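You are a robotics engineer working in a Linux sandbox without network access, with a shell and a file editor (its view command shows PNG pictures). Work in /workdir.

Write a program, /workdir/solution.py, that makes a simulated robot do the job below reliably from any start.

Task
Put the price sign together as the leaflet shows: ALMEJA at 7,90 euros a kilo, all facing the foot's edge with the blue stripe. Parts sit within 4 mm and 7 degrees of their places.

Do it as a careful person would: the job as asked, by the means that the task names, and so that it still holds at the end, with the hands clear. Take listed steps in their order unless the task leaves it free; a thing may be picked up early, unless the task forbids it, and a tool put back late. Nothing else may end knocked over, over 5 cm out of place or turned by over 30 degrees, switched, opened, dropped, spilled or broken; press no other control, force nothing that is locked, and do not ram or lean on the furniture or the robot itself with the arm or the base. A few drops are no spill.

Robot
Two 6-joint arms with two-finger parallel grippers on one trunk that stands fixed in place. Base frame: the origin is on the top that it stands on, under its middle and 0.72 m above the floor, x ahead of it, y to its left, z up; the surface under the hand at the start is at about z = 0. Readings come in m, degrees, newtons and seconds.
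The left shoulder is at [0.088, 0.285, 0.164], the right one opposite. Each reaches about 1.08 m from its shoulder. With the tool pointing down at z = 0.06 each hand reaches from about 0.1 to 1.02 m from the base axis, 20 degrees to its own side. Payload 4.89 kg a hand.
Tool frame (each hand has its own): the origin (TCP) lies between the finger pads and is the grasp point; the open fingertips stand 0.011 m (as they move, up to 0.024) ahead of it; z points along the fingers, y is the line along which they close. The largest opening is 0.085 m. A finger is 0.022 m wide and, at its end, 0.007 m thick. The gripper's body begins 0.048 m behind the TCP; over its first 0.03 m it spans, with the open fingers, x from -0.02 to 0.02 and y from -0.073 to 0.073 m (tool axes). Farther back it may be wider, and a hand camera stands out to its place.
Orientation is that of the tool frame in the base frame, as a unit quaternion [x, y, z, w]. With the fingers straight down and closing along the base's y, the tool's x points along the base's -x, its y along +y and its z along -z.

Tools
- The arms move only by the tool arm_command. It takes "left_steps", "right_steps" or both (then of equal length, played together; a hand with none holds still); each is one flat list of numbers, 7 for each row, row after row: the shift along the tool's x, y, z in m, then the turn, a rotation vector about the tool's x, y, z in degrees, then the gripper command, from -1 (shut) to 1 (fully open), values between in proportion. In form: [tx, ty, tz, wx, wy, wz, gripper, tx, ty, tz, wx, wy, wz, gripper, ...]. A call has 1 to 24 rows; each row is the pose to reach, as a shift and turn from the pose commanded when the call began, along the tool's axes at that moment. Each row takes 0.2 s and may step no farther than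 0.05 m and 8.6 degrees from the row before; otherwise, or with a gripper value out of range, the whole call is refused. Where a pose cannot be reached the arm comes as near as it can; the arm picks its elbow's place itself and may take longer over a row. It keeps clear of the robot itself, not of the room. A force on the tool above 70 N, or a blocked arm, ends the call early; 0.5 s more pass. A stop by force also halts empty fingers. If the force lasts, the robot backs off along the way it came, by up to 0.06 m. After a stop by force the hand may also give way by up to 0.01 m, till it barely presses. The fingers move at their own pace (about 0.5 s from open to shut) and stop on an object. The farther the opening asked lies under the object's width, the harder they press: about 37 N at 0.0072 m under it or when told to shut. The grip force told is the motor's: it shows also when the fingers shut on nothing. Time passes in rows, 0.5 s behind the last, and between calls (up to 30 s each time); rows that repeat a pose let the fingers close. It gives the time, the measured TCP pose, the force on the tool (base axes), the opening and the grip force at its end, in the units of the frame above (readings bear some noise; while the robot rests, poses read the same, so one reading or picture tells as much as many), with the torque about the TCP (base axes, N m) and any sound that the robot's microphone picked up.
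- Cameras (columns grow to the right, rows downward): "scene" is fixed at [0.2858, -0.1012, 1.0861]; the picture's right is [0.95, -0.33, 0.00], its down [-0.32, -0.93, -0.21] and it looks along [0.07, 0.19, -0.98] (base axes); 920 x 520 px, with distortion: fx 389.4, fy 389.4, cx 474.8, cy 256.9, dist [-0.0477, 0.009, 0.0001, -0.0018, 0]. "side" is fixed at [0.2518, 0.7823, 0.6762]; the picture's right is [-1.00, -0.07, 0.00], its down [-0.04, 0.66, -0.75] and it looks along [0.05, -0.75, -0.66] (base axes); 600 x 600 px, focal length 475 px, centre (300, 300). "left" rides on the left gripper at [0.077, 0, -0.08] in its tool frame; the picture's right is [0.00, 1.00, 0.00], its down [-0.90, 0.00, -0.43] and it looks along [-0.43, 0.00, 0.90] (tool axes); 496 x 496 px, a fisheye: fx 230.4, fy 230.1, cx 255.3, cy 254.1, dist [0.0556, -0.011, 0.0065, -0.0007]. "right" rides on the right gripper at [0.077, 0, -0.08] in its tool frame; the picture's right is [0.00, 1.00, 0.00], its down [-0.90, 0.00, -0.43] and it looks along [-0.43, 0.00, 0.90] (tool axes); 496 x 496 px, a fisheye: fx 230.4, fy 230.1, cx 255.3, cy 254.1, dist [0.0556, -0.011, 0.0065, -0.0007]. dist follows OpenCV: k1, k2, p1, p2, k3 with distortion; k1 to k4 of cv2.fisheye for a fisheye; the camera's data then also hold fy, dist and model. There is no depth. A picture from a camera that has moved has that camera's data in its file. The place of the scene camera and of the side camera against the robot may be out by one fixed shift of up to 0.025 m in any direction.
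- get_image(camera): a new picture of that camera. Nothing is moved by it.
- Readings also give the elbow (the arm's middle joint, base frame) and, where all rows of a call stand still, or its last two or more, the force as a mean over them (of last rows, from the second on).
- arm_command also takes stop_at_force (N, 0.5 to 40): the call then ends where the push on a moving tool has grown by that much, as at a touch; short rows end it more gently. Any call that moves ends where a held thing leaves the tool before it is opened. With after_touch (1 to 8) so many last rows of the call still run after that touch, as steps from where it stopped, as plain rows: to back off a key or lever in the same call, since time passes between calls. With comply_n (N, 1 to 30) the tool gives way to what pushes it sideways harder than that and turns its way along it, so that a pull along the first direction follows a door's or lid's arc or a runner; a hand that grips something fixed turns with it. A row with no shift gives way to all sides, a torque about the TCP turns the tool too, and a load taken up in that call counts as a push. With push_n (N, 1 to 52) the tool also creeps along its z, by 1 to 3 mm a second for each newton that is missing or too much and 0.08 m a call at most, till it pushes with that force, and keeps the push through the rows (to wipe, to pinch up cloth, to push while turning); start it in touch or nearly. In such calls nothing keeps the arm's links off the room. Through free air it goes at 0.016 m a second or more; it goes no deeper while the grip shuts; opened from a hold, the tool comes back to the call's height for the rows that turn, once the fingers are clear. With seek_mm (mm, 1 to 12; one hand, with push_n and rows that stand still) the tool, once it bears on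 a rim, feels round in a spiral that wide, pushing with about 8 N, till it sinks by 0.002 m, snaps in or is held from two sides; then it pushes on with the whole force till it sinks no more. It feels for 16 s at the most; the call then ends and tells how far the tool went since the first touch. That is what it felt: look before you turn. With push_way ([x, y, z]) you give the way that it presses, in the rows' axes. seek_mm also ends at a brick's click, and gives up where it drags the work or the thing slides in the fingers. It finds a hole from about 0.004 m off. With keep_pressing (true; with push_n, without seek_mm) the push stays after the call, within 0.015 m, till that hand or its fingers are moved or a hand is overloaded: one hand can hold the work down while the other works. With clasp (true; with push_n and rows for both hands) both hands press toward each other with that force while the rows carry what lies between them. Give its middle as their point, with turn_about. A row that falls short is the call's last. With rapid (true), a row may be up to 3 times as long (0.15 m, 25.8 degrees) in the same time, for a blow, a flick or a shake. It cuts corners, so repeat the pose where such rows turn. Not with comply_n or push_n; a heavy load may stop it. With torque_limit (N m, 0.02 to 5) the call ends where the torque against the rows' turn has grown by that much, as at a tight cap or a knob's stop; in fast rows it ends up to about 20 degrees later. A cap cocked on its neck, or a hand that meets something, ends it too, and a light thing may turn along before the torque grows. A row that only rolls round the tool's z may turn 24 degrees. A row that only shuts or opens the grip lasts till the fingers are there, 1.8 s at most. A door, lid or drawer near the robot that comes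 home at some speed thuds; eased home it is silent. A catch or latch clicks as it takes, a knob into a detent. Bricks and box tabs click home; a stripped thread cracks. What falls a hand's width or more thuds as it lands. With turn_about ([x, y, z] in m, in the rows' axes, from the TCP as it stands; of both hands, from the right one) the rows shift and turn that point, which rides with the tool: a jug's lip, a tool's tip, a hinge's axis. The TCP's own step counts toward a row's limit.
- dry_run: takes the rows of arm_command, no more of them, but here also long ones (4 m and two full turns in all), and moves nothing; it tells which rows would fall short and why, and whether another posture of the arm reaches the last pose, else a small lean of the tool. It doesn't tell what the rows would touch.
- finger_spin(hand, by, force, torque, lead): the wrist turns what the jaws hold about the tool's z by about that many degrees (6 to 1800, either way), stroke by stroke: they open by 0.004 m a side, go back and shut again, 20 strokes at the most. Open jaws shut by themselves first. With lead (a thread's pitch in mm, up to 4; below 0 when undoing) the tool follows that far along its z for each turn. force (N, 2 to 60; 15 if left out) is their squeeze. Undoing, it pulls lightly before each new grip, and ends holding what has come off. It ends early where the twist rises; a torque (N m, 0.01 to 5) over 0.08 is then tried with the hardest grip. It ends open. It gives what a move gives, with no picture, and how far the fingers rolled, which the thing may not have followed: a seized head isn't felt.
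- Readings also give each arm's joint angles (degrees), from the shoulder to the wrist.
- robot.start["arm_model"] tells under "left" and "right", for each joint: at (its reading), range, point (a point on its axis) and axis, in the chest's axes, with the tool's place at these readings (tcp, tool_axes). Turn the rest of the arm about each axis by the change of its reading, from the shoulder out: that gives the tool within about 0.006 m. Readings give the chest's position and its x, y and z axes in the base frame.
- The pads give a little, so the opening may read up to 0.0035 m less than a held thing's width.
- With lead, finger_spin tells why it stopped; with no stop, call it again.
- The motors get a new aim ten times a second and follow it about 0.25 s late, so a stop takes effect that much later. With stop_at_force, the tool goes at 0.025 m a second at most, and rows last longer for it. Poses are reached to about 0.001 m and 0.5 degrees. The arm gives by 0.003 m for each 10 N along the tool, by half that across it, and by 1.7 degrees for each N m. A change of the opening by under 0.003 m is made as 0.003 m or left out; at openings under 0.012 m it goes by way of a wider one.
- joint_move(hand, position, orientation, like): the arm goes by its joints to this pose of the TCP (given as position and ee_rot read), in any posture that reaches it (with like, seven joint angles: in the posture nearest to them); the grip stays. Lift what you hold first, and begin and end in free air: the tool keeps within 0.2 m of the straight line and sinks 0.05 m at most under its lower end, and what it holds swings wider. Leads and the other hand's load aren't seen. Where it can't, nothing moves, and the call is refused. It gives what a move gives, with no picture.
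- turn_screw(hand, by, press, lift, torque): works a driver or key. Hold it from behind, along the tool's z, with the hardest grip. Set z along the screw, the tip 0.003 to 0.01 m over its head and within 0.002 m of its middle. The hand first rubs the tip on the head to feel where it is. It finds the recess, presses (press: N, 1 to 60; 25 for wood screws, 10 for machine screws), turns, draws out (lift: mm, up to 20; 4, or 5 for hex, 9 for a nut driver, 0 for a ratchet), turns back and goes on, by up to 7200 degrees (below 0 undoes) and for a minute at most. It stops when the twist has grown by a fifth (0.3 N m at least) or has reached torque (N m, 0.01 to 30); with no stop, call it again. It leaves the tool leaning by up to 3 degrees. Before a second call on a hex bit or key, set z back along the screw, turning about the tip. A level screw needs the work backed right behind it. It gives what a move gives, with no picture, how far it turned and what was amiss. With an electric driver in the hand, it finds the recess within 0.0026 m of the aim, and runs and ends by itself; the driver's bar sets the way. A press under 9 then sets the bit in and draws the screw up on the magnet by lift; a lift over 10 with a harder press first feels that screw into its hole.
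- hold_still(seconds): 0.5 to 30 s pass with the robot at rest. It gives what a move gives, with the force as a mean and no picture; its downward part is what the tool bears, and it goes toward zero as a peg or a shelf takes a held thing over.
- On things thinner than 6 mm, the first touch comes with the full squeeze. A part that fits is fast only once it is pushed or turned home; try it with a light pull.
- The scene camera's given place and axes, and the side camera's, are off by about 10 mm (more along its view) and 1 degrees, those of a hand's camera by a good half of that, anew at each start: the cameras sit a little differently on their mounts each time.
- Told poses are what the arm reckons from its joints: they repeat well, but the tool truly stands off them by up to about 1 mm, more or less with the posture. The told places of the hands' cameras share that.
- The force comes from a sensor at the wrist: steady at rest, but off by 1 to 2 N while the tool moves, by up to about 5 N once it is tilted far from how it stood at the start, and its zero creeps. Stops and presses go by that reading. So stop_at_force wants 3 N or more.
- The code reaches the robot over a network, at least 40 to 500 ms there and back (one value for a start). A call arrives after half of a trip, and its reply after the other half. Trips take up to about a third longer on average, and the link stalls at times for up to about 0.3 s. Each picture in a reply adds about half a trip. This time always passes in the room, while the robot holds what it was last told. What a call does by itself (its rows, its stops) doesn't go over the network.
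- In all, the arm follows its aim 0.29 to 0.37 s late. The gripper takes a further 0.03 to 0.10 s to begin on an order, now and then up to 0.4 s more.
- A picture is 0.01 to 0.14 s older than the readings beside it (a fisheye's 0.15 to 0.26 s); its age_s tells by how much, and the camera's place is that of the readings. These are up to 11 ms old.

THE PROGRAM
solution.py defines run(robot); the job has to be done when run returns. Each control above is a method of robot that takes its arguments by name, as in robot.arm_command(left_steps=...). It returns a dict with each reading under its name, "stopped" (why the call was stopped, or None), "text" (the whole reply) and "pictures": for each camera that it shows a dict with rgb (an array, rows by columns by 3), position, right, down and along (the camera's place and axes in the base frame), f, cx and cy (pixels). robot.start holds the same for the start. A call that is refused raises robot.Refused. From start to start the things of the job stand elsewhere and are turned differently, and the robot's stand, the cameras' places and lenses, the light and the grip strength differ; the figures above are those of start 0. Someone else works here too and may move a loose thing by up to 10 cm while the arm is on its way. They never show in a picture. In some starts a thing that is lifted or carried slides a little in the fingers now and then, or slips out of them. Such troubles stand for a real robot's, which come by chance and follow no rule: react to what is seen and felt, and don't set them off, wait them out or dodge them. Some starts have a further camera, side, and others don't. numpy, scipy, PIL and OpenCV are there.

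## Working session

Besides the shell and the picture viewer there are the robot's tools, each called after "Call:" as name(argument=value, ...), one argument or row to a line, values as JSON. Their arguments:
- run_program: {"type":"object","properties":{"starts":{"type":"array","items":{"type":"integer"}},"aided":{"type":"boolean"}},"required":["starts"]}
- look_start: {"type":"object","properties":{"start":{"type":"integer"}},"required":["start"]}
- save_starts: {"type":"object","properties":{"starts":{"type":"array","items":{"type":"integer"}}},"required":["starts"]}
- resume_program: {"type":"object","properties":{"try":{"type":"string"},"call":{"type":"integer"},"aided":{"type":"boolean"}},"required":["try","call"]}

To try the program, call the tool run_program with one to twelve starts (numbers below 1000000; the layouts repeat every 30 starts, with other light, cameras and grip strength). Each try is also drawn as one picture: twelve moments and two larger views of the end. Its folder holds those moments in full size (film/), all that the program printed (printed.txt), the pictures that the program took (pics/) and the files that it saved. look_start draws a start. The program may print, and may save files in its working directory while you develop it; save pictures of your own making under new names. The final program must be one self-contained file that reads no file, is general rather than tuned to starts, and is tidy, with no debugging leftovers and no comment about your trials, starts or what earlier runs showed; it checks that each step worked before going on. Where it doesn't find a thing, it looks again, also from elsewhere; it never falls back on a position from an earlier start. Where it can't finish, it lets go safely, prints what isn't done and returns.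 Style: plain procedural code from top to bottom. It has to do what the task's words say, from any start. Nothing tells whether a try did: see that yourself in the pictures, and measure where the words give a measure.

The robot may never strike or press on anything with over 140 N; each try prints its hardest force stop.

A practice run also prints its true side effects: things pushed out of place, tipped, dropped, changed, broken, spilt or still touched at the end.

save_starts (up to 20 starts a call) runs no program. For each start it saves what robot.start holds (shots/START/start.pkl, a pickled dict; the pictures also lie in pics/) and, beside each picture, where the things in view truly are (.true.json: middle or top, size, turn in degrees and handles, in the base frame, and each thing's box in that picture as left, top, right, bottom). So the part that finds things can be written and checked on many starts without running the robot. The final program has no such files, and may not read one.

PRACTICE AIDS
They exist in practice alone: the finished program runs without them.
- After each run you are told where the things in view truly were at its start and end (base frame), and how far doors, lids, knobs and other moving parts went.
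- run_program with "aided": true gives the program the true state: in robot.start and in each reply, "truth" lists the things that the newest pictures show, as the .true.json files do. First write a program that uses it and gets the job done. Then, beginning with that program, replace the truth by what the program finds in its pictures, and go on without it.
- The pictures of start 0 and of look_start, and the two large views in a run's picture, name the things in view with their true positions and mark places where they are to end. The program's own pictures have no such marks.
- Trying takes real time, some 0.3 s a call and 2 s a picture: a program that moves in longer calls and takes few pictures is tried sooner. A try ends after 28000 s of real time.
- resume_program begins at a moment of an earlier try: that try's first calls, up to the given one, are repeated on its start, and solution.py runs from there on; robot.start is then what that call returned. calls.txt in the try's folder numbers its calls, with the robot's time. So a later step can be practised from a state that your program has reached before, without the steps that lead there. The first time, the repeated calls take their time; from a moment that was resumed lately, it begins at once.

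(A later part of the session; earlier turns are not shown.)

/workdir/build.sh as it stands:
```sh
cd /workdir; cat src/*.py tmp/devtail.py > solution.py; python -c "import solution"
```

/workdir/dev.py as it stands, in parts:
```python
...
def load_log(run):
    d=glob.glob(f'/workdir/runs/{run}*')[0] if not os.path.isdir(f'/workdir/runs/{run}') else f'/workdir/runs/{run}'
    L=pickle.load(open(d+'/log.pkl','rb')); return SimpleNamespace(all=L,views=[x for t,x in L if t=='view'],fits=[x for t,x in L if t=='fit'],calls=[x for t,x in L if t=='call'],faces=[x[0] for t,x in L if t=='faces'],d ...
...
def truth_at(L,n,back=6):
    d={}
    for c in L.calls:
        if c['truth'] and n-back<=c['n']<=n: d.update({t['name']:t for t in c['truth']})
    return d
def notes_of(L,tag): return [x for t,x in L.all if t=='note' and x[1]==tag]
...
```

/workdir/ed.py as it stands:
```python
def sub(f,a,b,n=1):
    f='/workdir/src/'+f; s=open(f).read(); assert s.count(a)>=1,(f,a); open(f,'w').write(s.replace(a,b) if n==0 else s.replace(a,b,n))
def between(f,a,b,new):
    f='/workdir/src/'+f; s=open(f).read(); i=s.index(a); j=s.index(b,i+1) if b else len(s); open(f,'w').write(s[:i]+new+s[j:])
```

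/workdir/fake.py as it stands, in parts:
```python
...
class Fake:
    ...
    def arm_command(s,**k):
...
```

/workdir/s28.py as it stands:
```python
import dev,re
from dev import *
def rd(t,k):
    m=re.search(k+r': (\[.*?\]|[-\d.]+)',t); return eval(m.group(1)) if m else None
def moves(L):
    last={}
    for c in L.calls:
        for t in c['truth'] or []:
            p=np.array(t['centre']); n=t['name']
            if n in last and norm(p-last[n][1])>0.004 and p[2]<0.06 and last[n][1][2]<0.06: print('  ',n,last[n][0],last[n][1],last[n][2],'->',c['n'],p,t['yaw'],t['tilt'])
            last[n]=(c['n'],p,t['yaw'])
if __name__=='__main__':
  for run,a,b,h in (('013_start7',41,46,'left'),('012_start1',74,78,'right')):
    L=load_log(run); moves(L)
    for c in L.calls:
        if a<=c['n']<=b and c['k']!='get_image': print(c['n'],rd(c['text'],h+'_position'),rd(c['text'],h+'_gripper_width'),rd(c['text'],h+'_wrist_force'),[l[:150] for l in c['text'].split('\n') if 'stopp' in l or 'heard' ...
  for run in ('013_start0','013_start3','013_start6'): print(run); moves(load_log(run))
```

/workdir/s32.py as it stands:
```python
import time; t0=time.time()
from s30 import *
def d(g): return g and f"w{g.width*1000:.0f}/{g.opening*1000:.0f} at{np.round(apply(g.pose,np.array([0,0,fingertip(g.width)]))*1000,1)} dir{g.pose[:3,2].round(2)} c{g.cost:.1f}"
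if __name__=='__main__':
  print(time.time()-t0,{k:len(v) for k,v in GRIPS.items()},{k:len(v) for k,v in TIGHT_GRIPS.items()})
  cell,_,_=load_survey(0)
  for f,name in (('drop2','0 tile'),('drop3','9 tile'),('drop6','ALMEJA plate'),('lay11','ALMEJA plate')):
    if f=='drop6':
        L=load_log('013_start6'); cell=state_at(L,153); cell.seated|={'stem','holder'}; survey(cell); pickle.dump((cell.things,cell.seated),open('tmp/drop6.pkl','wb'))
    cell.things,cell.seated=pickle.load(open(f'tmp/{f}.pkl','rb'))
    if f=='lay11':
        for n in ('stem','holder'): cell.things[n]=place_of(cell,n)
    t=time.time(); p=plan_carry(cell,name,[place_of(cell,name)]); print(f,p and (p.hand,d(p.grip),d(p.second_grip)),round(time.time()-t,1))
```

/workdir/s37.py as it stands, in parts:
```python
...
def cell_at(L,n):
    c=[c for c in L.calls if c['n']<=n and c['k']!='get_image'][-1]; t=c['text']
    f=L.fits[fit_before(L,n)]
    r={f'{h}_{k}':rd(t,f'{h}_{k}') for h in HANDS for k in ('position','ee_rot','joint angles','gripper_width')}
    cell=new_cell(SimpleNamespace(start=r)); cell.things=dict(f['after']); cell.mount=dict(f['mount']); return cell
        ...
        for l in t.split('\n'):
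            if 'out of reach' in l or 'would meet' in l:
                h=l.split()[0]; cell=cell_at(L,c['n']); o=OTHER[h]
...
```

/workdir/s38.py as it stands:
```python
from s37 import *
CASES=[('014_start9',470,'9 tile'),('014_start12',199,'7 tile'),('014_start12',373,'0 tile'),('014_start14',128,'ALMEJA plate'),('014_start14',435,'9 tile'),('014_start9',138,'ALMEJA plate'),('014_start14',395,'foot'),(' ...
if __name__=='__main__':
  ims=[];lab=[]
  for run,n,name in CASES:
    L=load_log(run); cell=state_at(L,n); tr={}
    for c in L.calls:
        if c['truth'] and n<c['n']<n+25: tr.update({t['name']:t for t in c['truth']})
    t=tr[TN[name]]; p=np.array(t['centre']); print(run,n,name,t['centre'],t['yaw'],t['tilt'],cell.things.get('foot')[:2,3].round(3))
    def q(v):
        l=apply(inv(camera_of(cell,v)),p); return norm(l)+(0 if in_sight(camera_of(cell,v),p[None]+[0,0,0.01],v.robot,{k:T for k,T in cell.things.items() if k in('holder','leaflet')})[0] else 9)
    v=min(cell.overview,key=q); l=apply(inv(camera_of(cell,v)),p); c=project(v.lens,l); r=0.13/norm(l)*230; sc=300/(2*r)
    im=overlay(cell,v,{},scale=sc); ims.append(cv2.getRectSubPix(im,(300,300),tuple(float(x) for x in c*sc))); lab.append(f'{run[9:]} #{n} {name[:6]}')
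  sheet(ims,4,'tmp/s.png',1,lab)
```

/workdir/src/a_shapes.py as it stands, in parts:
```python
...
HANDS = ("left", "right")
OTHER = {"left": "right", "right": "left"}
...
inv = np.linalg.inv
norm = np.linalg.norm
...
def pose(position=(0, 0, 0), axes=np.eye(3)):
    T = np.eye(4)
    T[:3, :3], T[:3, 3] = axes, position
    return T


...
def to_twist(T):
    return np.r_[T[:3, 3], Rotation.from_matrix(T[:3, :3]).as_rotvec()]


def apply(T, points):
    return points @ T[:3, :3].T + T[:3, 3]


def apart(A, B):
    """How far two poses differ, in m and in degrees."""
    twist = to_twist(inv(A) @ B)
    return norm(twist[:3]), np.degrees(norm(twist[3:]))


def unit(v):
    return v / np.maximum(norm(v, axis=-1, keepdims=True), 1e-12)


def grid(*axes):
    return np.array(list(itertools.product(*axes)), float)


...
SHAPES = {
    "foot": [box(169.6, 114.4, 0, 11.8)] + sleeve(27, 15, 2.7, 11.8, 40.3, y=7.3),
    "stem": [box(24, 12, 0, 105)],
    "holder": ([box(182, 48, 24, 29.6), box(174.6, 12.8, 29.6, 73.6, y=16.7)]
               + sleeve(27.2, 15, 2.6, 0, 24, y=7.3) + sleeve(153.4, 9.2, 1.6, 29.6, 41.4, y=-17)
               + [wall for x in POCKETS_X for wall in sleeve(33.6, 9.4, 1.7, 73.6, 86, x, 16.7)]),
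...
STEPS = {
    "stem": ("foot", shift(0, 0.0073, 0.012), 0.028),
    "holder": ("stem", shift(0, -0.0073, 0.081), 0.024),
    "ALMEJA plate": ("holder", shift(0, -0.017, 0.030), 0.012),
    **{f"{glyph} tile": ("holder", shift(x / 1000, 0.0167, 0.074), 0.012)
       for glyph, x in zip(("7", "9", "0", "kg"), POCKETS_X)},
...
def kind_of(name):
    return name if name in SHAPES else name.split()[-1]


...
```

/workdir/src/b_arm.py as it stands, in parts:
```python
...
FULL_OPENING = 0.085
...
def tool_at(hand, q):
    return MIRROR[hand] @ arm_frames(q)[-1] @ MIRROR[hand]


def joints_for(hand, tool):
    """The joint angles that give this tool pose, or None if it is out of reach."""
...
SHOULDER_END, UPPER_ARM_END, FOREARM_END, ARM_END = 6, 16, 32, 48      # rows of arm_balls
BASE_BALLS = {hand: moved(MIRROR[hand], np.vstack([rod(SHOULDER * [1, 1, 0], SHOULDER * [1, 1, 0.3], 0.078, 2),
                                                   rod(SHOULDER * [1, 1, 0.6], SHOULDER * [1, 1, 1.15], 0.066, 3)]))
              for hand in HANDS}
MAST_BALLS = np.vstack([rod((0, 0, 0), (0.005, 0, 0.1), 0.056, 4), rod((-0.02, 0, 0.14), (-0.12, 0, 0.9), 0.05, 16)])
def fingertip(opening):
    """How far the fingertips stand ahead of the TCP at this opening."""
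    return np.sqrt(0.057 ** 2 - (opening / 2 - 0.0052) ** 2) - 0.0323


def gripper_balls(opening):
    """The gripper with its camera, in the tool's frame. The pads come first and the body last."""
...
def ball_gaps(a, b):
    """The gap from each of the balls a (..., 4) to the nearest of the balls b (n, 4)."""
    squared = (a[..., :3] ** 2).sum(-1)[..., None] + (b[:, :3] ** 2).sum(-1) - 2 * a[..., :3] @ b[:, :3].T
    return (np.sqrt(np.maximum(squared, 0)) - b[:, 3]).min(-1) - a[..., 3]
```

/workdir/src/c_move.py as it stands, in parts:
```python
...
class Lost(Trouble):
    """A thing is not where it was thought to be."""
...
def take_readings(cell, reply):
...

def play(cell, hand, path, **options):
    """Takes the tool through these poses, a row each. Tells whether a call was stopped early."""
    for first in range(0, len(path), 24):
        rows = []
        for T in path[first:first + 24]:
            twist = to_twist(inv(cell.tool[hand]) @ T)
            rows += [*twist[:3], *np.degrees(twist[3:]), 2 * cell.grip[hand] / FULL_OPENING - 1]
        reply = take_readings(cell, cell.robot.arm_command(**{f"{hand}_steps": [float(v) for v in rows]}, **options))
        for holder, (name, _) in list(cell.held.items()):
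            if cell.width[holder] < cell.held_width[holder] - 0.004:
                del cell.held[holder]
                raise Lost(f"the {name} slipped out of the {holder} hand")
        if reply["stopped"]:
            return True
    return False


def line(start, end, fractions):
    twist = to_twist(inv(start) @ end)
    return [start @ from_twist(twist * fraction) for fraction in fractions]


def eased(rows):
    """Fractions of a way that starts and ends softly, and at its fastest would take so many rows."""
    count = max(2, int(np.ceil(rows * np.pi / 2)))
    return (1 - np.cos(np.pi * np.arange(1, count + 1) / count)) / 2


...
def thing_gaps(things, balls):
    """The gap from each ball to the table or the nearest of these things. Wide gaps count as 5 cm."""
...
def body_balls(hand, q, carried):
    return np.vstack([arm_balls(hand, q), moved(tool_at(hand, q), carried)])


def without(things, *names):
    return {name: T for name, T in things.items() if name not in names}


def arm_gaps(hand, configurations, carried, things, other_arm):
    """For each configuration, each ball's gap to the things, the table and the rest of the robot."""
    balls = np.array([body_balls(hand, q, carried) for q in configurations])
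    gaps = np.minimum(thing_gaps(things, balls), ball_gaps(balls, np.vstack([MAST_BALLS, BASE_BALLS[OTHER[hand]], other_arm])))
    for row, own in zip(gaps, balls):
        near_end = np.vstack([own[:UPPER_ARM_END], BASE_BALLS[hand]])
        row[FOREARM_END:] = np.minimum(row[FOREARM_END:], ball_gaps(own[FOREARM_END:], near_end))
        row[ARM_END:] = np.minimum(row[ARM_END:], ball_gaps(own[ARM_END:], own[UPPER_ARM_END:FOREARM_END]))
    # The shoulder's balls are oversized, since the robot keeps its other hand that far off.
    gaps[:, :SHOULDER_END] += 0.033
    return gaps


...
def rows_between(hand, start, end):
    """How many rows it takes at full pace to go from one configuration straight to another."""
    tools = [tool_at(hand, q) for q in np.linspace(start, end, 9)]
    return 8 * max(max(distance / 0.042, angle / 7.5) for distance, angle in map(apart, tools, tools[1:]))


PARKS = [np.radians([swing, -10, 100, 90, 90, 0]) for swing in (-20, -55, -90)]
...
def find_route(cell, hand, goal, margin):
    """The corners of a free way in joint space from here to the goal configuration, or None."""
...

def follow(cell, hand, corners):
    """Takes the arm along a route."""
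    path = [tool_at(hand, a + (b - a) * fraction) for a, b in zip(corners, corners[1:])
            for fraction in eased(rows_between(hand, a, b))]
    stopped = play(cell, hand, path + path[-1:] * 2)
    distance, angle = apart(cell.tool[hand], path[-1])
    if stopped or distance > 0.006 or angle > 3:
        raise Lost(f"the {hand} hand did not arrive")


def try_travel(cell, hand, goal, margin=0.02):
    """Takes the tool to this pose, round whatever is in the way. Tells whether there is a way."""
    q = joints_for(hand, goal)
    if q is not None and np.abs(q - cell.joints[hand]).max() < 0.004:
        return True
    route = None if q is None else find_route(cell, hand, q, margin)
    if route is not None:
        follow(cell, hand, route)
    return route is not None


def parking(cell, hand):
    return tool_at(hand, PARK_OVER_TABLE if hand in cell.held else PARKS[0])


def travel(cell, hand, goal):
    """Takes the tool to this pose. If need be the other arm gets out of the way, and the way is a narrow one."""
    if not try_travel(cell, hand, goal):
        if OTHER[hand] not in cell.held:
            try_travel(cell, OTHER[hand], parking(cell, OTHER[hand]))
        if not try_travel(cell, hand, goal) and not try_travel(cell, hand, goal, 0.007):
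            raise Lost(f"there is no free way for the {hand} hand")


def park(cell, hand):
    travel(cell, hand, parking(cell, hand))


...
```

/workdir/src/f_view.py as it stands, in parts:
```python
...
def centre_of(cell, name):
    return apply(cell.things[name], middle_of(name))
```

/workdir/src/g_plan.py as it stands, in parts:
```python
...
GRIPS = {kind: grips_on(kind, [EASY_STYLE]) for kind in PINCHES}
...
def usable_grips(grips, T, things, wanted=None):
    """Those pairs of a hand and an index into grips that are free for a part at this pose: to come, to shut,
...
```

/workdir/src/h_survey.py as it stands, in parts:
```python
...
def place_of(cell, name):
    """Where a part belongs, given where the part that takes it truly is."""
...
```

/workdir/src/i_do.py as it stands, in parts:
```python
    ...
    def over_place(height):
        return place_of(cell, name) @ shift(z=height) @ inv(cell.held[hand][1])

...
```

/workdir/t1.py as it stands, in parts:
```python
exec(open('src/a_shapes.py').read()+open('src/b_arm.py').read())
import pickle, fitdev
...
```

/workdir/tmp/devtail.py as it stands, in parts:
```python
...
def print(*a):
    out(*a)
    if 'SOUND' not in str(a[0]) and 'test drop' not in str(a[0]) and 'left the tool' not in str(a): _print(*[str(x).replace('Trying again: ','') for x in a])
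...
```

```bash
cd /workdir && export OMP_NUM_THREADS=1 && cat > t2.py <<'E'
from s42 import *
from s37 import cell_at
L=load_log('016_start17')
cell=cell_at(L,529); cell.seated|={'stem','holder'}; print(list(cell.things))
name='7 tile'
cell.things[name]=cell.things.pop('unread 1 tile')
th=without(cell.things,name)
print(len(usable_grips(GRIPS['tile'],cell.things[name],th)),[len(usable_grips(GRIPS['tile'],place_of(cell,n),th)) for n in STEPS if 'tile' in n],cell.things[name].round(3))
for k,T in cell.things.items(): print(k,T[:3,3].round(3),np.degrees(np.arctan2(T[1,0],T[0,0])).round(),T[2,2].round(2))
for k,t in truth_at(L,529,60).items(): print(k,t['centre'],t.get('yaw'),t.get('tilt'))
E
python t2.py
```

```text
['foot', 'tile block', 'plate block', 'leaflet', 'holder', 'yellow plate', 'unread 1 tile', 'kg tile', 'stem', '4 tile', '0 tile']
0 [268, 268, 269, 256] [[ 0.028  1.    -0.002  0.38 ]
 [-1.     0.028  0.001  0.164]
 [ 0.001  0.002  1.     0.011]
 [ 0.     0.     0.     1.   ]]
foot [0.29  0.039 0.001] 169.0 1.0
tile block [0.377 0.201 0.001] 92.0 1.0
plate block [ 0.246 -0.277 -0.   ] -95.0 1.0
leaflet [0.517 0.055 0.007] 91.0 0.86
holder [0.29  0.038 0.095] 169.0 1.0
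yellow plate [ 0.258 -0.276  0.01 ] -95.0 1.0
kg tile [0.376 0.238 0.012] -89.0 1.0
stem [0.288 0.031 0.013] 169.0 1.0
4 tile [0.293 0.16  0.012] -88.0 1.0
0 tile [0.29  0.236 0.012] -88.0 1.0
7 tile [0.38  0.164 0.011] -88.0 1.0
sign foot [0.292, 0.038, 0.02] 169.0 0
sign stem [0.29, 0.031, 0.065] -11.0 0
tile holder [0.291, 0.038, 0.136] 169.0 0
clam name plate [0.293, -0.307, 0.013] -95.0 90
seven tile [0.38, 0.163, 0.044] -88.0 0
nine tile [0.465, 0.166, 0.044] -88.0 0
zero tile [0.293, 0.234, 0.044] -88.0 0
kilo tile [0.378, 0.237, 0.044] -88.0 0
mussel name plate [0.259, -0.277, 0.033] -96.0 0
two tile [0.463, 0.24, 0.044] -88.0 0
plate block [0.249, -0.277, 0.02] -96.0 0
tile block [0.379, 0.2, 0.011] -88.0 0
four tile [0.295, 0.16, 0.044] -88.0 0
leaflet [0.615, 0.057, 0.133] -88.0 0
```

```bash
cd /workdir && export OMP_NUM_THREADS=1 && grep -n "7 tile" runs/016_start16/notes.txt | cut -c1-250; cat > t2.py <<'E'
from s42 import *
L=load_log('016_start16')
for n in (215,243,260,292,len(L.calls)):
    t=truth_at(L,n,25).get('seven tile'); print(n,t and (t['centre'],t.get('yaw'),t.get('tilt'),{k:v for k,v in t.items() if k not in('centre','yaw','tilt','box','name')}))
E
python t2.py; ls runs/016_start16
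```

```text
52:#209 plan 7 tile left w6 at[ 0  0 44] lean0 -> w6 at[ 0  0 44] lean0
53:#216 closed 7 tile 0.0008897 0.006 0.006 7 tile:0.52/0.48 ~foot:0.56/0.42 ~tile block:0.66/0.57
55:== TEST DROP 7 tile
57:Trying again: test drop 7 tile.
58:#243 TROUBLE foot:0.72 leaflet:0.65 ALMEJA plate:0.68 7 tile:0.26/0.15
59:Trying again: the 7 tile is not where it should be.
60:#266 print 7 tile 33.23 foot:0.62 leaflet:0.56 ALMEJA plate:0.81 7 tile:0.33/0.26
62:#266 plan 7 tile left w6 at[ 0  0 44] lean16 -> w6 at[ 0  0 44] lean0
63:#272 closed 7 tile 0.000353 0.006 0.006 7 tile:0.34/0.21 ~foot:0.52/0.35 ~plate block:0.53/0.54 ~tile block:0.66/0.65
64:#279 held 7 tile [-1.0, 0.9, -6.0, 0.8, -1.3, 0.8]
65:#279 high 7 tile [3.1, -0.5, 77.8, -0.1, -1.7, -0.7] 7 tile:0.44/0.36 holder:0.59/0.57 ~foot:0.57/0.53 ~holder:0.59/0.58 ~plate block:0.63/0.55 ~tile block:0.66/0.55
66:#286 held 7 tile [-0.9, -0.7, 14.0, -0.6, -0.4, 0.0]
67:#286 low 7 tile [-0.4, 0.5, 6.1, -0.0, -0.4, -0.5] 7 tile:0.58/0.54 holder:0.63/0.60
69:#292 done 7 tile [0.3, 0.2, -1.3, -0.7, -0.2, 0.6] holder:0.64/0.63 7 tile:0.57/0.28
141:#623 print 7 tile 43.11 7 tile:0.50/0.26
142:#623 final 7 tile [1.0, 3.6, -3.1, -0.2, -0.2, 3.3]
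144:Trying again: the 7 tile does not sit well.
145:#641 plan 7 tile left w6 at[ 0  0 44] lean1 -> w6 at[ 0  0 44] lean0
146:#647 closed 7 tile 0.0007924 0.006 0.006 foot:0.61 leaflet:0.67 ALMEJA plate:0.68 7 tile:0.51/0.37 ~foot:0.72/0.74 ~holder:0.55/0.55 ~tile block:0.58/0.47
147:#653 held 7 tile [1.4, 1.1, -2.0, 0.1, 0.3, -0.1]
148:#653 TROUBLE 7 tile:0.45/0.33 holder:0.60/0.59 ~foot:0.11/0.11
150:#671 plan 7 tile left w6 at[-2  1 42] lean0 -> w6 at[-2  1 42] lean0
151:#676 held 7 tile [0.8, -0.1, -9.7, -0.0, -0.4, -0.2] foot:0.61 leaflet:0.40 leaflet:0.00 leaflet:0.81 ALMEJA plate:0.75
152:#676 high 7 tile [0.2, 0.0, 81.2, 0.1, 0.5, 0.4] 7 tile:0.40/0.33 holder:0.60/0.60 ~foot:0.59/0.54 ~holder:0.60/0.60 ~plate block:0.41/0.37 ~tile block:0.65/0.55
154:Trying again: the 7 tile has slid in the fingers.
155:#695 plan 7 tile left w6 at[-2  0 32] lean0 -> w6 at[-2  0 32] lean0
156:#700 held 7 tile [1.1, 1.3, -1.9, 0.0, 0.1, -1.7] foot:0.62 leaflet:0.79 ALMEJA plate:0.64
157:#700 high 7 tile [1.7, 0.2, 73.0, -0.2, -0.4, -0.3] 7 tile:0.38/0.36 holder:0.60/0.60 ~foot:0.59/0.54 ~holder:0.59/0.59 ~plate block:0.42/0.38 ~tile block:0.65/0.55
158:#706 held 7 tile [0.3, 0.3, 3.9, -0.7, 0.3, 0.3]
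159:#706 low 7 tile [-0.7, -0.9, 15.8, -0.9, -0.0, -0.5] 7 tile:0.47/0.42 holder:0.62/0.61
179:Trying again: the 7 tile did not go in.
180:#734 plan 7 tile left w6 at[-2  0 32] lean1 -> w6 at[-2  0 32] lean1
181:#738 held 7 tile [0.4, 0.7, 0.7, 0.5, 0.1, -0.4]
182:#738 high 7 tile [0.8, 0.6, 69.8, 0.7, 0.2, -0.5] 7 tile:0.37/0.29 holder:0.56/0.55 ~foot:0.60/0.55 ~holder:0.56/0.57 ~tile block:0.65/0.54
183:#744 held 7 tile [-0.1, -0.3, 9.7, 0.4, -0.1, 0.3]
184:#744 low 7 tile [-0.6, 0.9, 9.6, -0.5, -0.1, -0.4] 7 tile:0.48/0.38 holder:0.62/0.59
186:#750 done 7 tile [1.2, 0.3, -1.3, 0.2, 0.1, -0.5] holder:0.58/0.58 7 tile:0.55/0.31
194:#787 print 7 tile 41.88 7 tile:0.49/0.29
195:#787 final 7 tile [1.1, 2.2, -2.2, 0.2, -0.0, 2.8]
215 ([0.291, 0.165, 0.044], -98.0, 0, {'size': [0.041, 0.006, 0.065], 'foot_top_z': [0.012, 0.077]})
243 ([0.288, 0.06, 0.037], 78.0, 162, {'size': [0.041, 0.006, 0.065], 'foot_top_z': [0.0, 0.074]})
260 ([0.288, 0.06, 0.037], 78.0, 162, {'size': [0.041, 0.006, 0.065], 'foot_top_z': [0.0, 0.074]})
292 ([0.41, 0.025, 0.211], 35.0, 180, {'size': [0.041, 0.006, 0.065], 'foot_top_z': [0.179, 0.244]})
788 ([0.409, 0.025, 0.211], 34.0, 180, {'size': [0.041, 0.006, 0.065], 'foot_top_z': [0.179, 0.244]})
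calls.txt
film
film.png
log.pkl
notes.txt
pics
printed.txt
solution.py
```

```bash
cd /workdir && export OMP_NUM_THREADS=1 && cat > s43.py <<'E'
# depth of the fingertips below the top of lying parts at each closing
from s37 import *
import re
for run in sorted(glob.glob('runs/01[2-9]_*')+glob.glob('runs/02*')):
    try: L=load_log(run[5:])
    except Exception: continue
    for n,tag,a in notes_of(L,'closed'):
        name=a[0]; cell=cell_at(L,n-1)
        if name not in cell.things: continue
        T=cell.things[name]
        if T[2,3]>0.05 or abs(T[2,2])>0.5 or name=='holder': continue
        hand=min(HANDS,key=lambda h:norm(cell.tool[h][:3,3]-centre_of(cell,name)))
        tool=cell.tool[hand]; after=cell_at(L,n).tool[hand]
        top=apply(T,np.vstack([grid(*zip(*b)) for b in SHAPES[kind_of(name)]]))[:,2].max()
        tips=apply(tool,grid((-0.011,0.011),(-a[3]/2,a[3]/2),[fingertip(a[3])]))[:,2]
        tr=truth_at(L,n).get(TN.get(name,''),{})
        print(run[5:],n,name,hand,'w%.0f got %.1f'%(a[3]*1000,a[2]*1000),'top %.1f'%(top*1000),tr.get('foot_top_z'),'tips',(tips*1000).round(1),'lean %.0f'%np.degrees(np.arccos(-tool[2,2])),'rise %.1f'%((after-tool)[2,3]*1000),'at',tool[:2,3].round(2))
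E
python s43.py
```

```text
012_start0 41 stem right w24 got 24.1 top 13.3 [0.0, 0.012] tips [14.2 13.7  3.2  2.7] lean 30 rise 0.1 at [ 0.24 -0.06]
012_start1 77 stem right w24 got 0.0 top 17.4 [0.0, 0.012] tips [13.9  5.1 13.2  4.3] lean 22 rise 2.6 at [ 0.2  -0.14]
012_start1 106 stem right w24 got 24.5 top 13.2 [0.0, 0.012] tips [5.7 8.3 5.8 8.4] lean 6 rise 0.1 at [ 0.18 -0.16]
012_start2 45 stem left w24 got 24.0 top 14.7 [0.0, 0.012] tips [11.7 11.7  1.1  1.1] lean 29 rise -0.2 at [ 0.39 -0.07]
012_start3 44 stem right w24 got 24.0 top 14.8 [0.0, 0.012] tips [14.3 14.6  3.7  4.1] lean 29 rise 0.0 at [ 0.27 -0.09]
013_start0 41 stem right w24 got 24.1 top 13.5 [0.0, 0.012] tips [14.6 14.   3.6  3.1] lean 30 rise -0.1 at [ 0.24 -0.06]
013_start2 45 stem left w24 got 24.0 top 13.7 [0.0, 0.012] tips [11.8 11.8  0.7  0.8] lean 30 rise -0.1 at [ 0.38 -0.07]
013_start3 68 stem right w24 got 24.0 top 15.4 [0.0, 0.012] tips [11.4 11.6  0.9  1.1] lean 29 rise 0.2 at [ 0.27 -0.09]
013_start5 42 stem left w24 got 24.1 top 15.3 [0.0, 0.012] tips [8.3 7.9 3.2 2.8] lean 13 rise 0.1 at [ 0.29 -0.02]
013_start6 45 stem left w24 got 23.9 top 13.3 [0.0, 0.012] tips [8.4 7.6 2.8 2. ] lean 15 rise -0.1 at [ 0.39 -0.1 ]
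013_start7 44 stem left w24 got 0.0 top 14.0 [0.0, 0.012] tips [7.5 8.5 1.9 3. ] lean 15 rise -0.1 at [ 0.42 -0.01]
013_start7 73 stem right w24 got 24.3 top 13.7 [0.0, 0.012] tips [ 6.  10.3  5.   9.3] lean 11 rise 0.0 at [0.48 0.04]
014_start12 44 stem right w24 got 24.0 top 14.5 [0.0, 0.012] tips [7.7 8.2 2.7 3.2] lean 13 rise 0.1 at [ 0.3  -0.09]
014_start12 143 ALMEJA plate right w46 got 46.4 top 28.0 [0.01, 0.026] tips [12.7  7.1 23.5 17.9] lean 30 rise 0.4 at [ 0.39 -0.12]
014_start12 324 9 tile left w41 got 40.8 top 20.7 [0.0, 0.021] tips [13.4 14.4  1.5  2.5] lean 33 rise 0.1 at [0.37 0.16]
014_start12 506 kg tile left w41 got 40.8 top 19.0 [0.012, 0.018] tips [19.4 19.5  8.6  8.6] lean 29 rise 0.1 at [0.32 0.15]
014_start14 65 stem right w24 got 24.1 top 13.0 [0.0, 0.012] tips [ 3.3  3.4 14.1 14.2] lean 29 rise 0.0 at [ 0.28 -0.1 ]
014_start14 261 7 tile left w65 got 64.4 top 18.9 [0.0, 0.019] tips [14.9  2.3 14.7  2.1] lean 11 rise 0.1 at [0.38 0.14]
014_start14 339 9 tile left w65 got 64.8 top 6.9 [0.0, 0.006] tips [2.4 3.4 2.1 3.2] lean 1 rise 0.2 at [0.31 0.38]
014_start15 59 stem right w24 got 24.1 top 20.1 [0.0, 0.012] tips [ 4.   3.7 19.8 19.5] lean 46 rise 0.0 at [ 0.41 -0.08]
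014_start9 42 stem right w24 got 23.9 top 13.3 [0.0, 0.012] tips [13.9 13.7  3.   2.9] lean 30 rise 0.0 at [ 0.34 -0.09]
014_start9 356 7 tile left w41 got 40.7 top 21.9 [0.0, 0.021] tips [15.4 16.5  5.4  6.5] lean 27 rise 0.2 at [0.3  0.16]
014_start9 387 7 tile left w65 got 64.4 top 7.0 [0.0, 0.006] tips [3.1 2.7 3.  2.7] lean 0 rise 0.2 at [0.44 0.57]
014_start9 424 7 tile right w65 got 64.4 top 6.1 [0.0, 0.006] tips [ 4.4  4.5 -1.3 -1.3] lean 15 rise 1.7 at [ 0.11 -0.16]
014_start9 641 0 tile left w65 got 64.4 top 6.6 [0.0, 0.006] tips [ 5.4  4.9 -0.4 -0.8] lean 15 rise 1.0 at [0.22 0.28]
014_start9 718 kg tile left w41 got 41.2 top 21.4 [0.0, 0.022] tips [ 5.7  4.9 12.6 11.8] lean 18 rise 0.1 at [0.41 0.17]
016_start11 41 stem right w24 got 23.9 top 14.4 [0.0, 0.012] tips [3.7 3.3 4.7 4.3] lean 3 rise 0.0 at [ 0.22 -0.14]
016_start11 148 ALMEJA plate right w46 got 45.1 top 30.3 [0.01, 0.028] tips [26.4 14.1 26.5 14.1] lean 16 rise 0.1 at [ 0.46 -0.37]
016_start15 41 stem left w24 got 0.0 top 14.6 [0.0, 0.012] tips [7.  6.7 2.1 1.8] lean 13 rise -0.1 at [ 0.42 -0.09]
016_start15 69 stem right w24 got 24.1 top 15.2 [0.0, 0.012] tips [4.8 4.6 6.1 5.9] lean 3 rise -0.1 at [ 0.34 -0.07]
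016_start15 181 ALMEJA plate right w46 got 46.9 top 28.2 [0.01, 0.027] tips [18.2 24.1  7.5 13.4] lean 30 rise 0.3 at [ 0.34 -0.17]
016_start15 261 7 tile left w65 got 64.8 top 27.3 [0.012, 0.027] tips [20.8 21.2 16.3 16.7] lean 12 rise 0.0 at [0.34 0.24]
016_start15 454 9 tile left w41 got 41.3 top 7.1 [0.0, 0.006] tips [1.2 2.1 1.1 2. ] lean 1 rise 0.2 at [0.48 0.17]
016_start15 529 0 tile left w41 got 40.9 top 7.1 [0.0, 0.006] tips [3.2 2.7 3.5 3. ] lean 1 rise 0.1 at [0.2  0.19]
016_start15 627 kg tile left w41 got 40.9 top 8.0 [0.0, 0.006] tips [2.9 3.5 3.1 3.7] lean 1 rise 0.1 at [0.41 0.17]
016_start16 41 stem right w24 got 24.4 top 15.4 [0.0, 0.012] tips [6.1 2.7 6.8 3.4] lean 8 rise 0.2 at [ 0.29 -0.15]
016_start16 172 ALMEJA plate right w46 got 46.1 top 23.9 [0.0, 0.023] tips [ 8.   8.2 15.6 15.8] lean 20 rise 0.0 at [ 0.38 -0.23]
016_start16 395 9 tile left w41 got 40.7 top 27.8 [0.012, 0.028] tips [16.5 17.3 13.4 14.2] lean 8 rise 0.2 at [0.33 0.19]
016_start16 490 0 tile left w41 got 40.7 top 17.6 [0.012, 0.018] tips [13.7 13.3 13.9 13.5] lean 1 rise 0.0 at [0.27 0.23]
016_start16 586 kg tile left w6 got 6.0 top 51.9 [0.012, 0.053] tips [30.3 30.3 29.6 29.6] lean 2 rise 0.2 at [0.33 0.15]
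016_start17 117 stem right w24 got 24.5 top 14.4 [0.0, 0.012] tips [2.6 3.7 3.2 4.2] lean 3 rise 0.1 at [ 0.23 -0.11]
016_start17 151 stem right w24 got 0.0 top 15.0 [0.0, 0.012] tips [10.5  3.7 10.5  3.7] lean 16 rise 4.5 at [ 0.18 -0.11]
016_start17 214 stem right w24 got 0.0 top 16.1 [0.0, 0.012] tips [11.5  4.5 11.7  4.6] lean 17 rise 3.1 at [ 0.18 -0.11]
016_start17 242 stem left w24 got 0.0 top 16.9 [0.0, 0.012] tips [11.8  4.8 12.3  5.3] lean 17 rise 3.2 at [ 0.17 -0.11]
016_start17 271 stem left w25 got 24.5 top 17.8 [0.0, 0.012] tips [6.8 3.3 7.1 3.6] lean 8 rise 0.1 at [ 0.16 -0.11]
016_start17 1008 0 tile left w65 got 64.3 top 7.0 [0.0, 0.006] tips [2.5 2.8 2.2 2.4] lean 1 rise 0.1 at [0.23 0.15]
```

```bash
cd /workdir && export OMP_NUM_THREADS=1 && cat > t2.py <<'E'
from s37 import *
for run in sorted(glob.glob('runs/01[56]_*')):
    L=load_log(run[5:])
    for c in L.calls:
        t=c['text'] or ''
        for l in t.split('\n'):
            if 'out of reach' in l or 'would meet' in l:
                h=l.split()[0]; cell=cell_at(L,c['n']); o=OTHER[h]
                a=body_balls(h,cell.joints[h],gripper_balls(cell.width[h])); b=np.vstack([body_balls(o,cell.joints[o],gripper_balls(cell.width[o])),BASE_BALLS[o]])
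                g=ball_gaps(a,b); i=g.argmin(); j=ball_gaps(b,a).argmin()
                print(run,c['n'],h,l[l.find('('):][:130],'gap',g.min().round(3),i,j,np.degrees(cell.joints[o]).round(),np.degrees(cell.joints[h]).round(),cell.tool[h][:3,3].round(2))
E
python t2.py; python s37.py 2>&1 | head -20
```

```text
runs/014_start12 402 (row 5: the arm would meet the other arm; short by 0.018 m and 3.0 degrees) gap 0.003 123 4 [-20. -10. 100.  91.  90.  -0.] [ 62.  35.  87. 141.  79. -13.]
runs/014_start9 588 (row 17: the arm would meet the other arm; short by 0.028 m and 6.0 degrees) gap -0.01 164 4 [-20. -10. 100.  90.  90.  -0.] [ 63.  36.  76. 113.  86.  33.]
runs/014_start9 614 (row 4: the arm would meet the other arm; short by 0.013 m and 1.0 degrees) gap -0.002 164 3 [-20. -10. 100.  90.  90.   0.] [ 62.  34.  84. 125.  85. 106.]
Traceback (most recent call last):
  File "/workdir/s37.py", line 22, in <module>
    g=gaps_now(cell,h,[cell.joints[h]])[0]; print(run,h,cell.tool[h][:3,3],np.degrees(cell.joints[h]).round(),g.min().round(4),g.argmin(), find_route(cell,h,PARKS[0]) is not None)
                                                                                                                                           ~~~~~~~~~~^^^^^^^^^^^^^^^^^
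TypeError: find_route() missing 1 required positional argument: 'margin'Traceback (most recent call last):
  File "/workdir/t2.py", line 3, in <module>
    L=load_log(run[5:])
  File "/workdir/dev.py", line 36, in load_log
    L=pickle.load(open(d+'/log.pkl','rb')); return SimpleNamespace(all=L,views=[x for t,x in L if t=='view'],fits=[x for t,x in L if t=='fit'],calls=[x for t,x in L if t=='call'],faces=[x[0] for t,x in L if t=='faces'],dir=d)
                  ~~~~^^^^^^^^^^^^^^^^^^^
FileNotFoundError: [Errno 2] No such file or directory: '/workdir/runs/015_start12/log.pkl'
```

```bash
cd /workdir && export OMP_NUM_THREADS=1 && sed -i 's/01\[56\]/016/' t2.py && python t2.py
```

```text
runs/016_start17 682 left (row 8: the arm would meet the other arm; short by 0.012 m and 0.0 degrees) gap 0.027 43 13 [-20. -10. 100.  90.  90.  -0.] [ 69.  11.  92.  91. 129.  14.] [ 0.26 -0.06  0.29]
```

```bash
cd /workdir && cp -r src bak/src_016 && export OMP_NUM_THREADS=1 && cat > t3.py <<'E'
from ed import *
# --- play / travel
between('c_move.py','def play(','def line(','''def play(cell, hand, path, **options):
    """Takes the tool through these poses, a row each, till a call is stopped or falls short. Tells whether one was stopped."""
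    for first in range(0, len(path), 24):
        rows = []
        for T in path[first:first + 24]:
            twist = to_twist(inv(cell.tool[hand]) @ T)
            rows += [*twist[:3], *np.degrees(twist[3:]), 2 * cell.grip[hand] / FULL_OPENING - 1]
        reply = take_readings(cell, cell.robot.arm_command(**{f"{hand}_steps": [float(v) for v in rows]}, **options))
        for holder, (name, _) in list(cell.held.items()):
            if cell.width[holder] < cell.held_width[holder] - 0.004:
                del cell.held[holder]
                raise Lost(f"the {name} slipped out of the {holder} hand")
        if reply["stopped"] or not close_to(cell.tool[hand], T, 0.006, 1):
            return bool(reply["stopped"])
    return False


''')
sub('a_shapes.py','''def unit(v):''','''def close_to(A, B, distance, degrees):
    return bool(np.all(np.less(apart(A, B), (distance, degrees))))


def unit(v):''')
E
grep -n "apart(" src/*.py | cut -c1-170; cat > t2.py <<'E'
from s37 import *
# how far off are the ends of full 24-row calls
L=load_log('016_start15')
print([ (c['n'],c['text'][:400]) for c in L.calls[2:3]])
E
python t2.py; sed -n 1,12p runs/016_start15/calls.txt | cut -c1-200
```

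```text
src/a_shapes.py:52:def apart(A, B):
src/c_move.py:69:    distance, angle = apart(cell.tool[hand], goal)
src/c_move.py:76:    count = int(apart(cell.tool[hand], goal)[0] / step) + 1
src/c_move.py:78:    return apart(cell.tool[hand], goal)[0]
src/c_move.py:170:    near = apart(tool_at(hand, start), tool_at(hand, goal))[0] < 0.1
src/c_move.py:200:    distance, angle = apart(cell.tool[hand], path[-1])
src/h_survey.py:61:    return {index: T for index, T in poses.items() if all(apart(T, other)[0] > 0.008 for other in without(cell.things, block).values())}
src/h_survey.py:104:    distance, angle = apart(place_of(cell, name) @ middle, cell.things[name] @ middle)
src/i_do.py:208:    distance, angle = apart(way[0], over_place(0))
[(3, 'clock: 6.3\nleft_position: [0.4991, 0.4377, 0.34]\nleft_ee_rot: [-0.172, 0.985, -0.002, -0.001]\nleft_wrist_force: [0.5, 0.2, 0.0]\nleft_mean force: [0.49, 0.28, 0.0]\nleft_ft_torque: [-0.02, 0.07, 0.01]\nleft_gripper_width: 0.0851\nleft_grip_force: 0.0\nleft_joint angles: [-20.2, -9.9, 0.0, 99.9, 89.8, 89.8, -0.4]\nleft_elbow: [-0.0059, 0.3881, 0.583]\nright_position: [0.555, -0.0869, 0.3417]\nright_ee_rot:')]
1 2.4 s arm_command
2 3.9 s arm_command
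3 6.3 s arm_command
4 10.6 s arm_command
5 10.9 s get_image
6 15.4 s arm_command
7 15.8 s get_image
8 21.5 s arm_command
9 21.8 s get_image
10 25.5 s arm_command
11 25.8 s get_image
12 28.9 s arm_command
```

```bash
cd /workdir && export OMP_NUM_THREADS=1 && cat > t3.py <<'E'
from ed import *
between('c_move.py','def play(','def line(','''def play(cell, hand, path, **options):
    """Takes the tool through these poses, a row each, for as long as it keeps up. Tells whether a call was stopped."""
    while path and close_to(cell.tool[hand], path[0], 0.049, 8.5):
        rows = []
        for T in path[:24]:
            twist = to_twist(inv(cell.tool[hand]) @ T)
            rows += [*twist[:3], *np.degrees(twist[3:]), 2 * cell.grip[hand] / FULL_OPENING - 1]
        reply = take_readings(cell, cell.robot.arm_command(**{f"{hand}_steps": [float(v) for v in rows]}, **options))
        for holder, (name, _) in list(cell.held.items()):
            if cell.width[holder] < cell.held_width[holder] - 0.004:
                del cell.held[holder]
                raise Lost(f"the {name} slipped out of the {holder} hand")
        if reply["stopped"]:
            return True
        path = path[24:]
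    return False


''')
sub('a_shapes.py','''def unit(v):''','''def close_to(A, B, distance, degrees):
    return bool(np.all(np.less(apart(A, B), (distance, degrees))))


def unit(v):''')
between('c_move.py','def follow(','def parking(','''def try_travel(cell, hand, goal, margin=0.02):
    """Takes the tool to this pose, round whatever is in the way. Tells whether it got there."""
    q = joints_for(hand, goal)
    if q is not None and np.abs(q - cell.joints[hand]).max() < 0.004:
        return True
    corners = None if q is None else find_route(cell, hand, q, margin)
    if corners is None:
        return False
    path = [tool_at(hand, a + (b - a) * fraction) for a, b in zip(corners, corners[1:])
            for fraction in eased(rows_between(hand, a, b))]
    if play(cell, hand, path + path[-1:] * 2):
        raise Lost(f"the {hand} hand was stopped on its way")
    return close_to(cell.tool[hand], goal, 0.006, 3)


''')
between('c_move.py','def travel(','def park(','''def travel(cell, hand, goal):
    """Takes the tool to this pose. If need be the other arm gets out of the way, and the way is a narrow one."""
    other = OTHER[hand]
    for aside in [] if other in cell.held else PARKS[::2]:
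        if try_travel(cell, hand, goal):
            return
        try_travel(cell, other, tool_at(other, aside))
    if not try_travel(cell, hand, goal) and not try_travel(cell, hand, goal, 0.007):
        raise Lost(f"there is no free way for the {hand} hand")


''')
sub('c_move.py','''    gaps = np.minimum(thing_gaps(things, balls), ball_gaps(balls, np.vstack([MAST_BALLS, BASE_BALLS[OTHER[hand]], other_arm])))
    for row, own in zip(gaps, balls):
        near_end = np.vstack([own[:UPPER_ARM_END], BASE_BALLS[hand]])
''','''    gaps = np.minimum(thing_gaps(things, balls), ball_gaps(balls, np.vstack([MAST_BALLS, BASE_BALLS[OTHER[hand]], other_arm])))
    for row, own in zip(gaps, balls):
        near_end = np.vstack([own[:UPPER_ARM_END], BASE_BALLS[hand]])
''')
sub('i_do.py','''    distance, angle = apart(way[0], over_place(0))
    if distance > 0.01 or angle > 7:
''','''    if not close_to(way[0], over_place(0), 0.01, 7):
''')
sub('h_survey.py','''    distance, angle = apart(place_of(cell, name) @ middle, cell.things[name] @ middle)
    return distance < 0.004 and angle < 5.5
''','''    return close_to(place_of(cell, name) @ middle, cell.things[name] @ middle, 0.004, 5.5)
''')
E
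python t3.py && sh build.sh; grep -n "follow(" src/*.py
```

```text
(no output)
```

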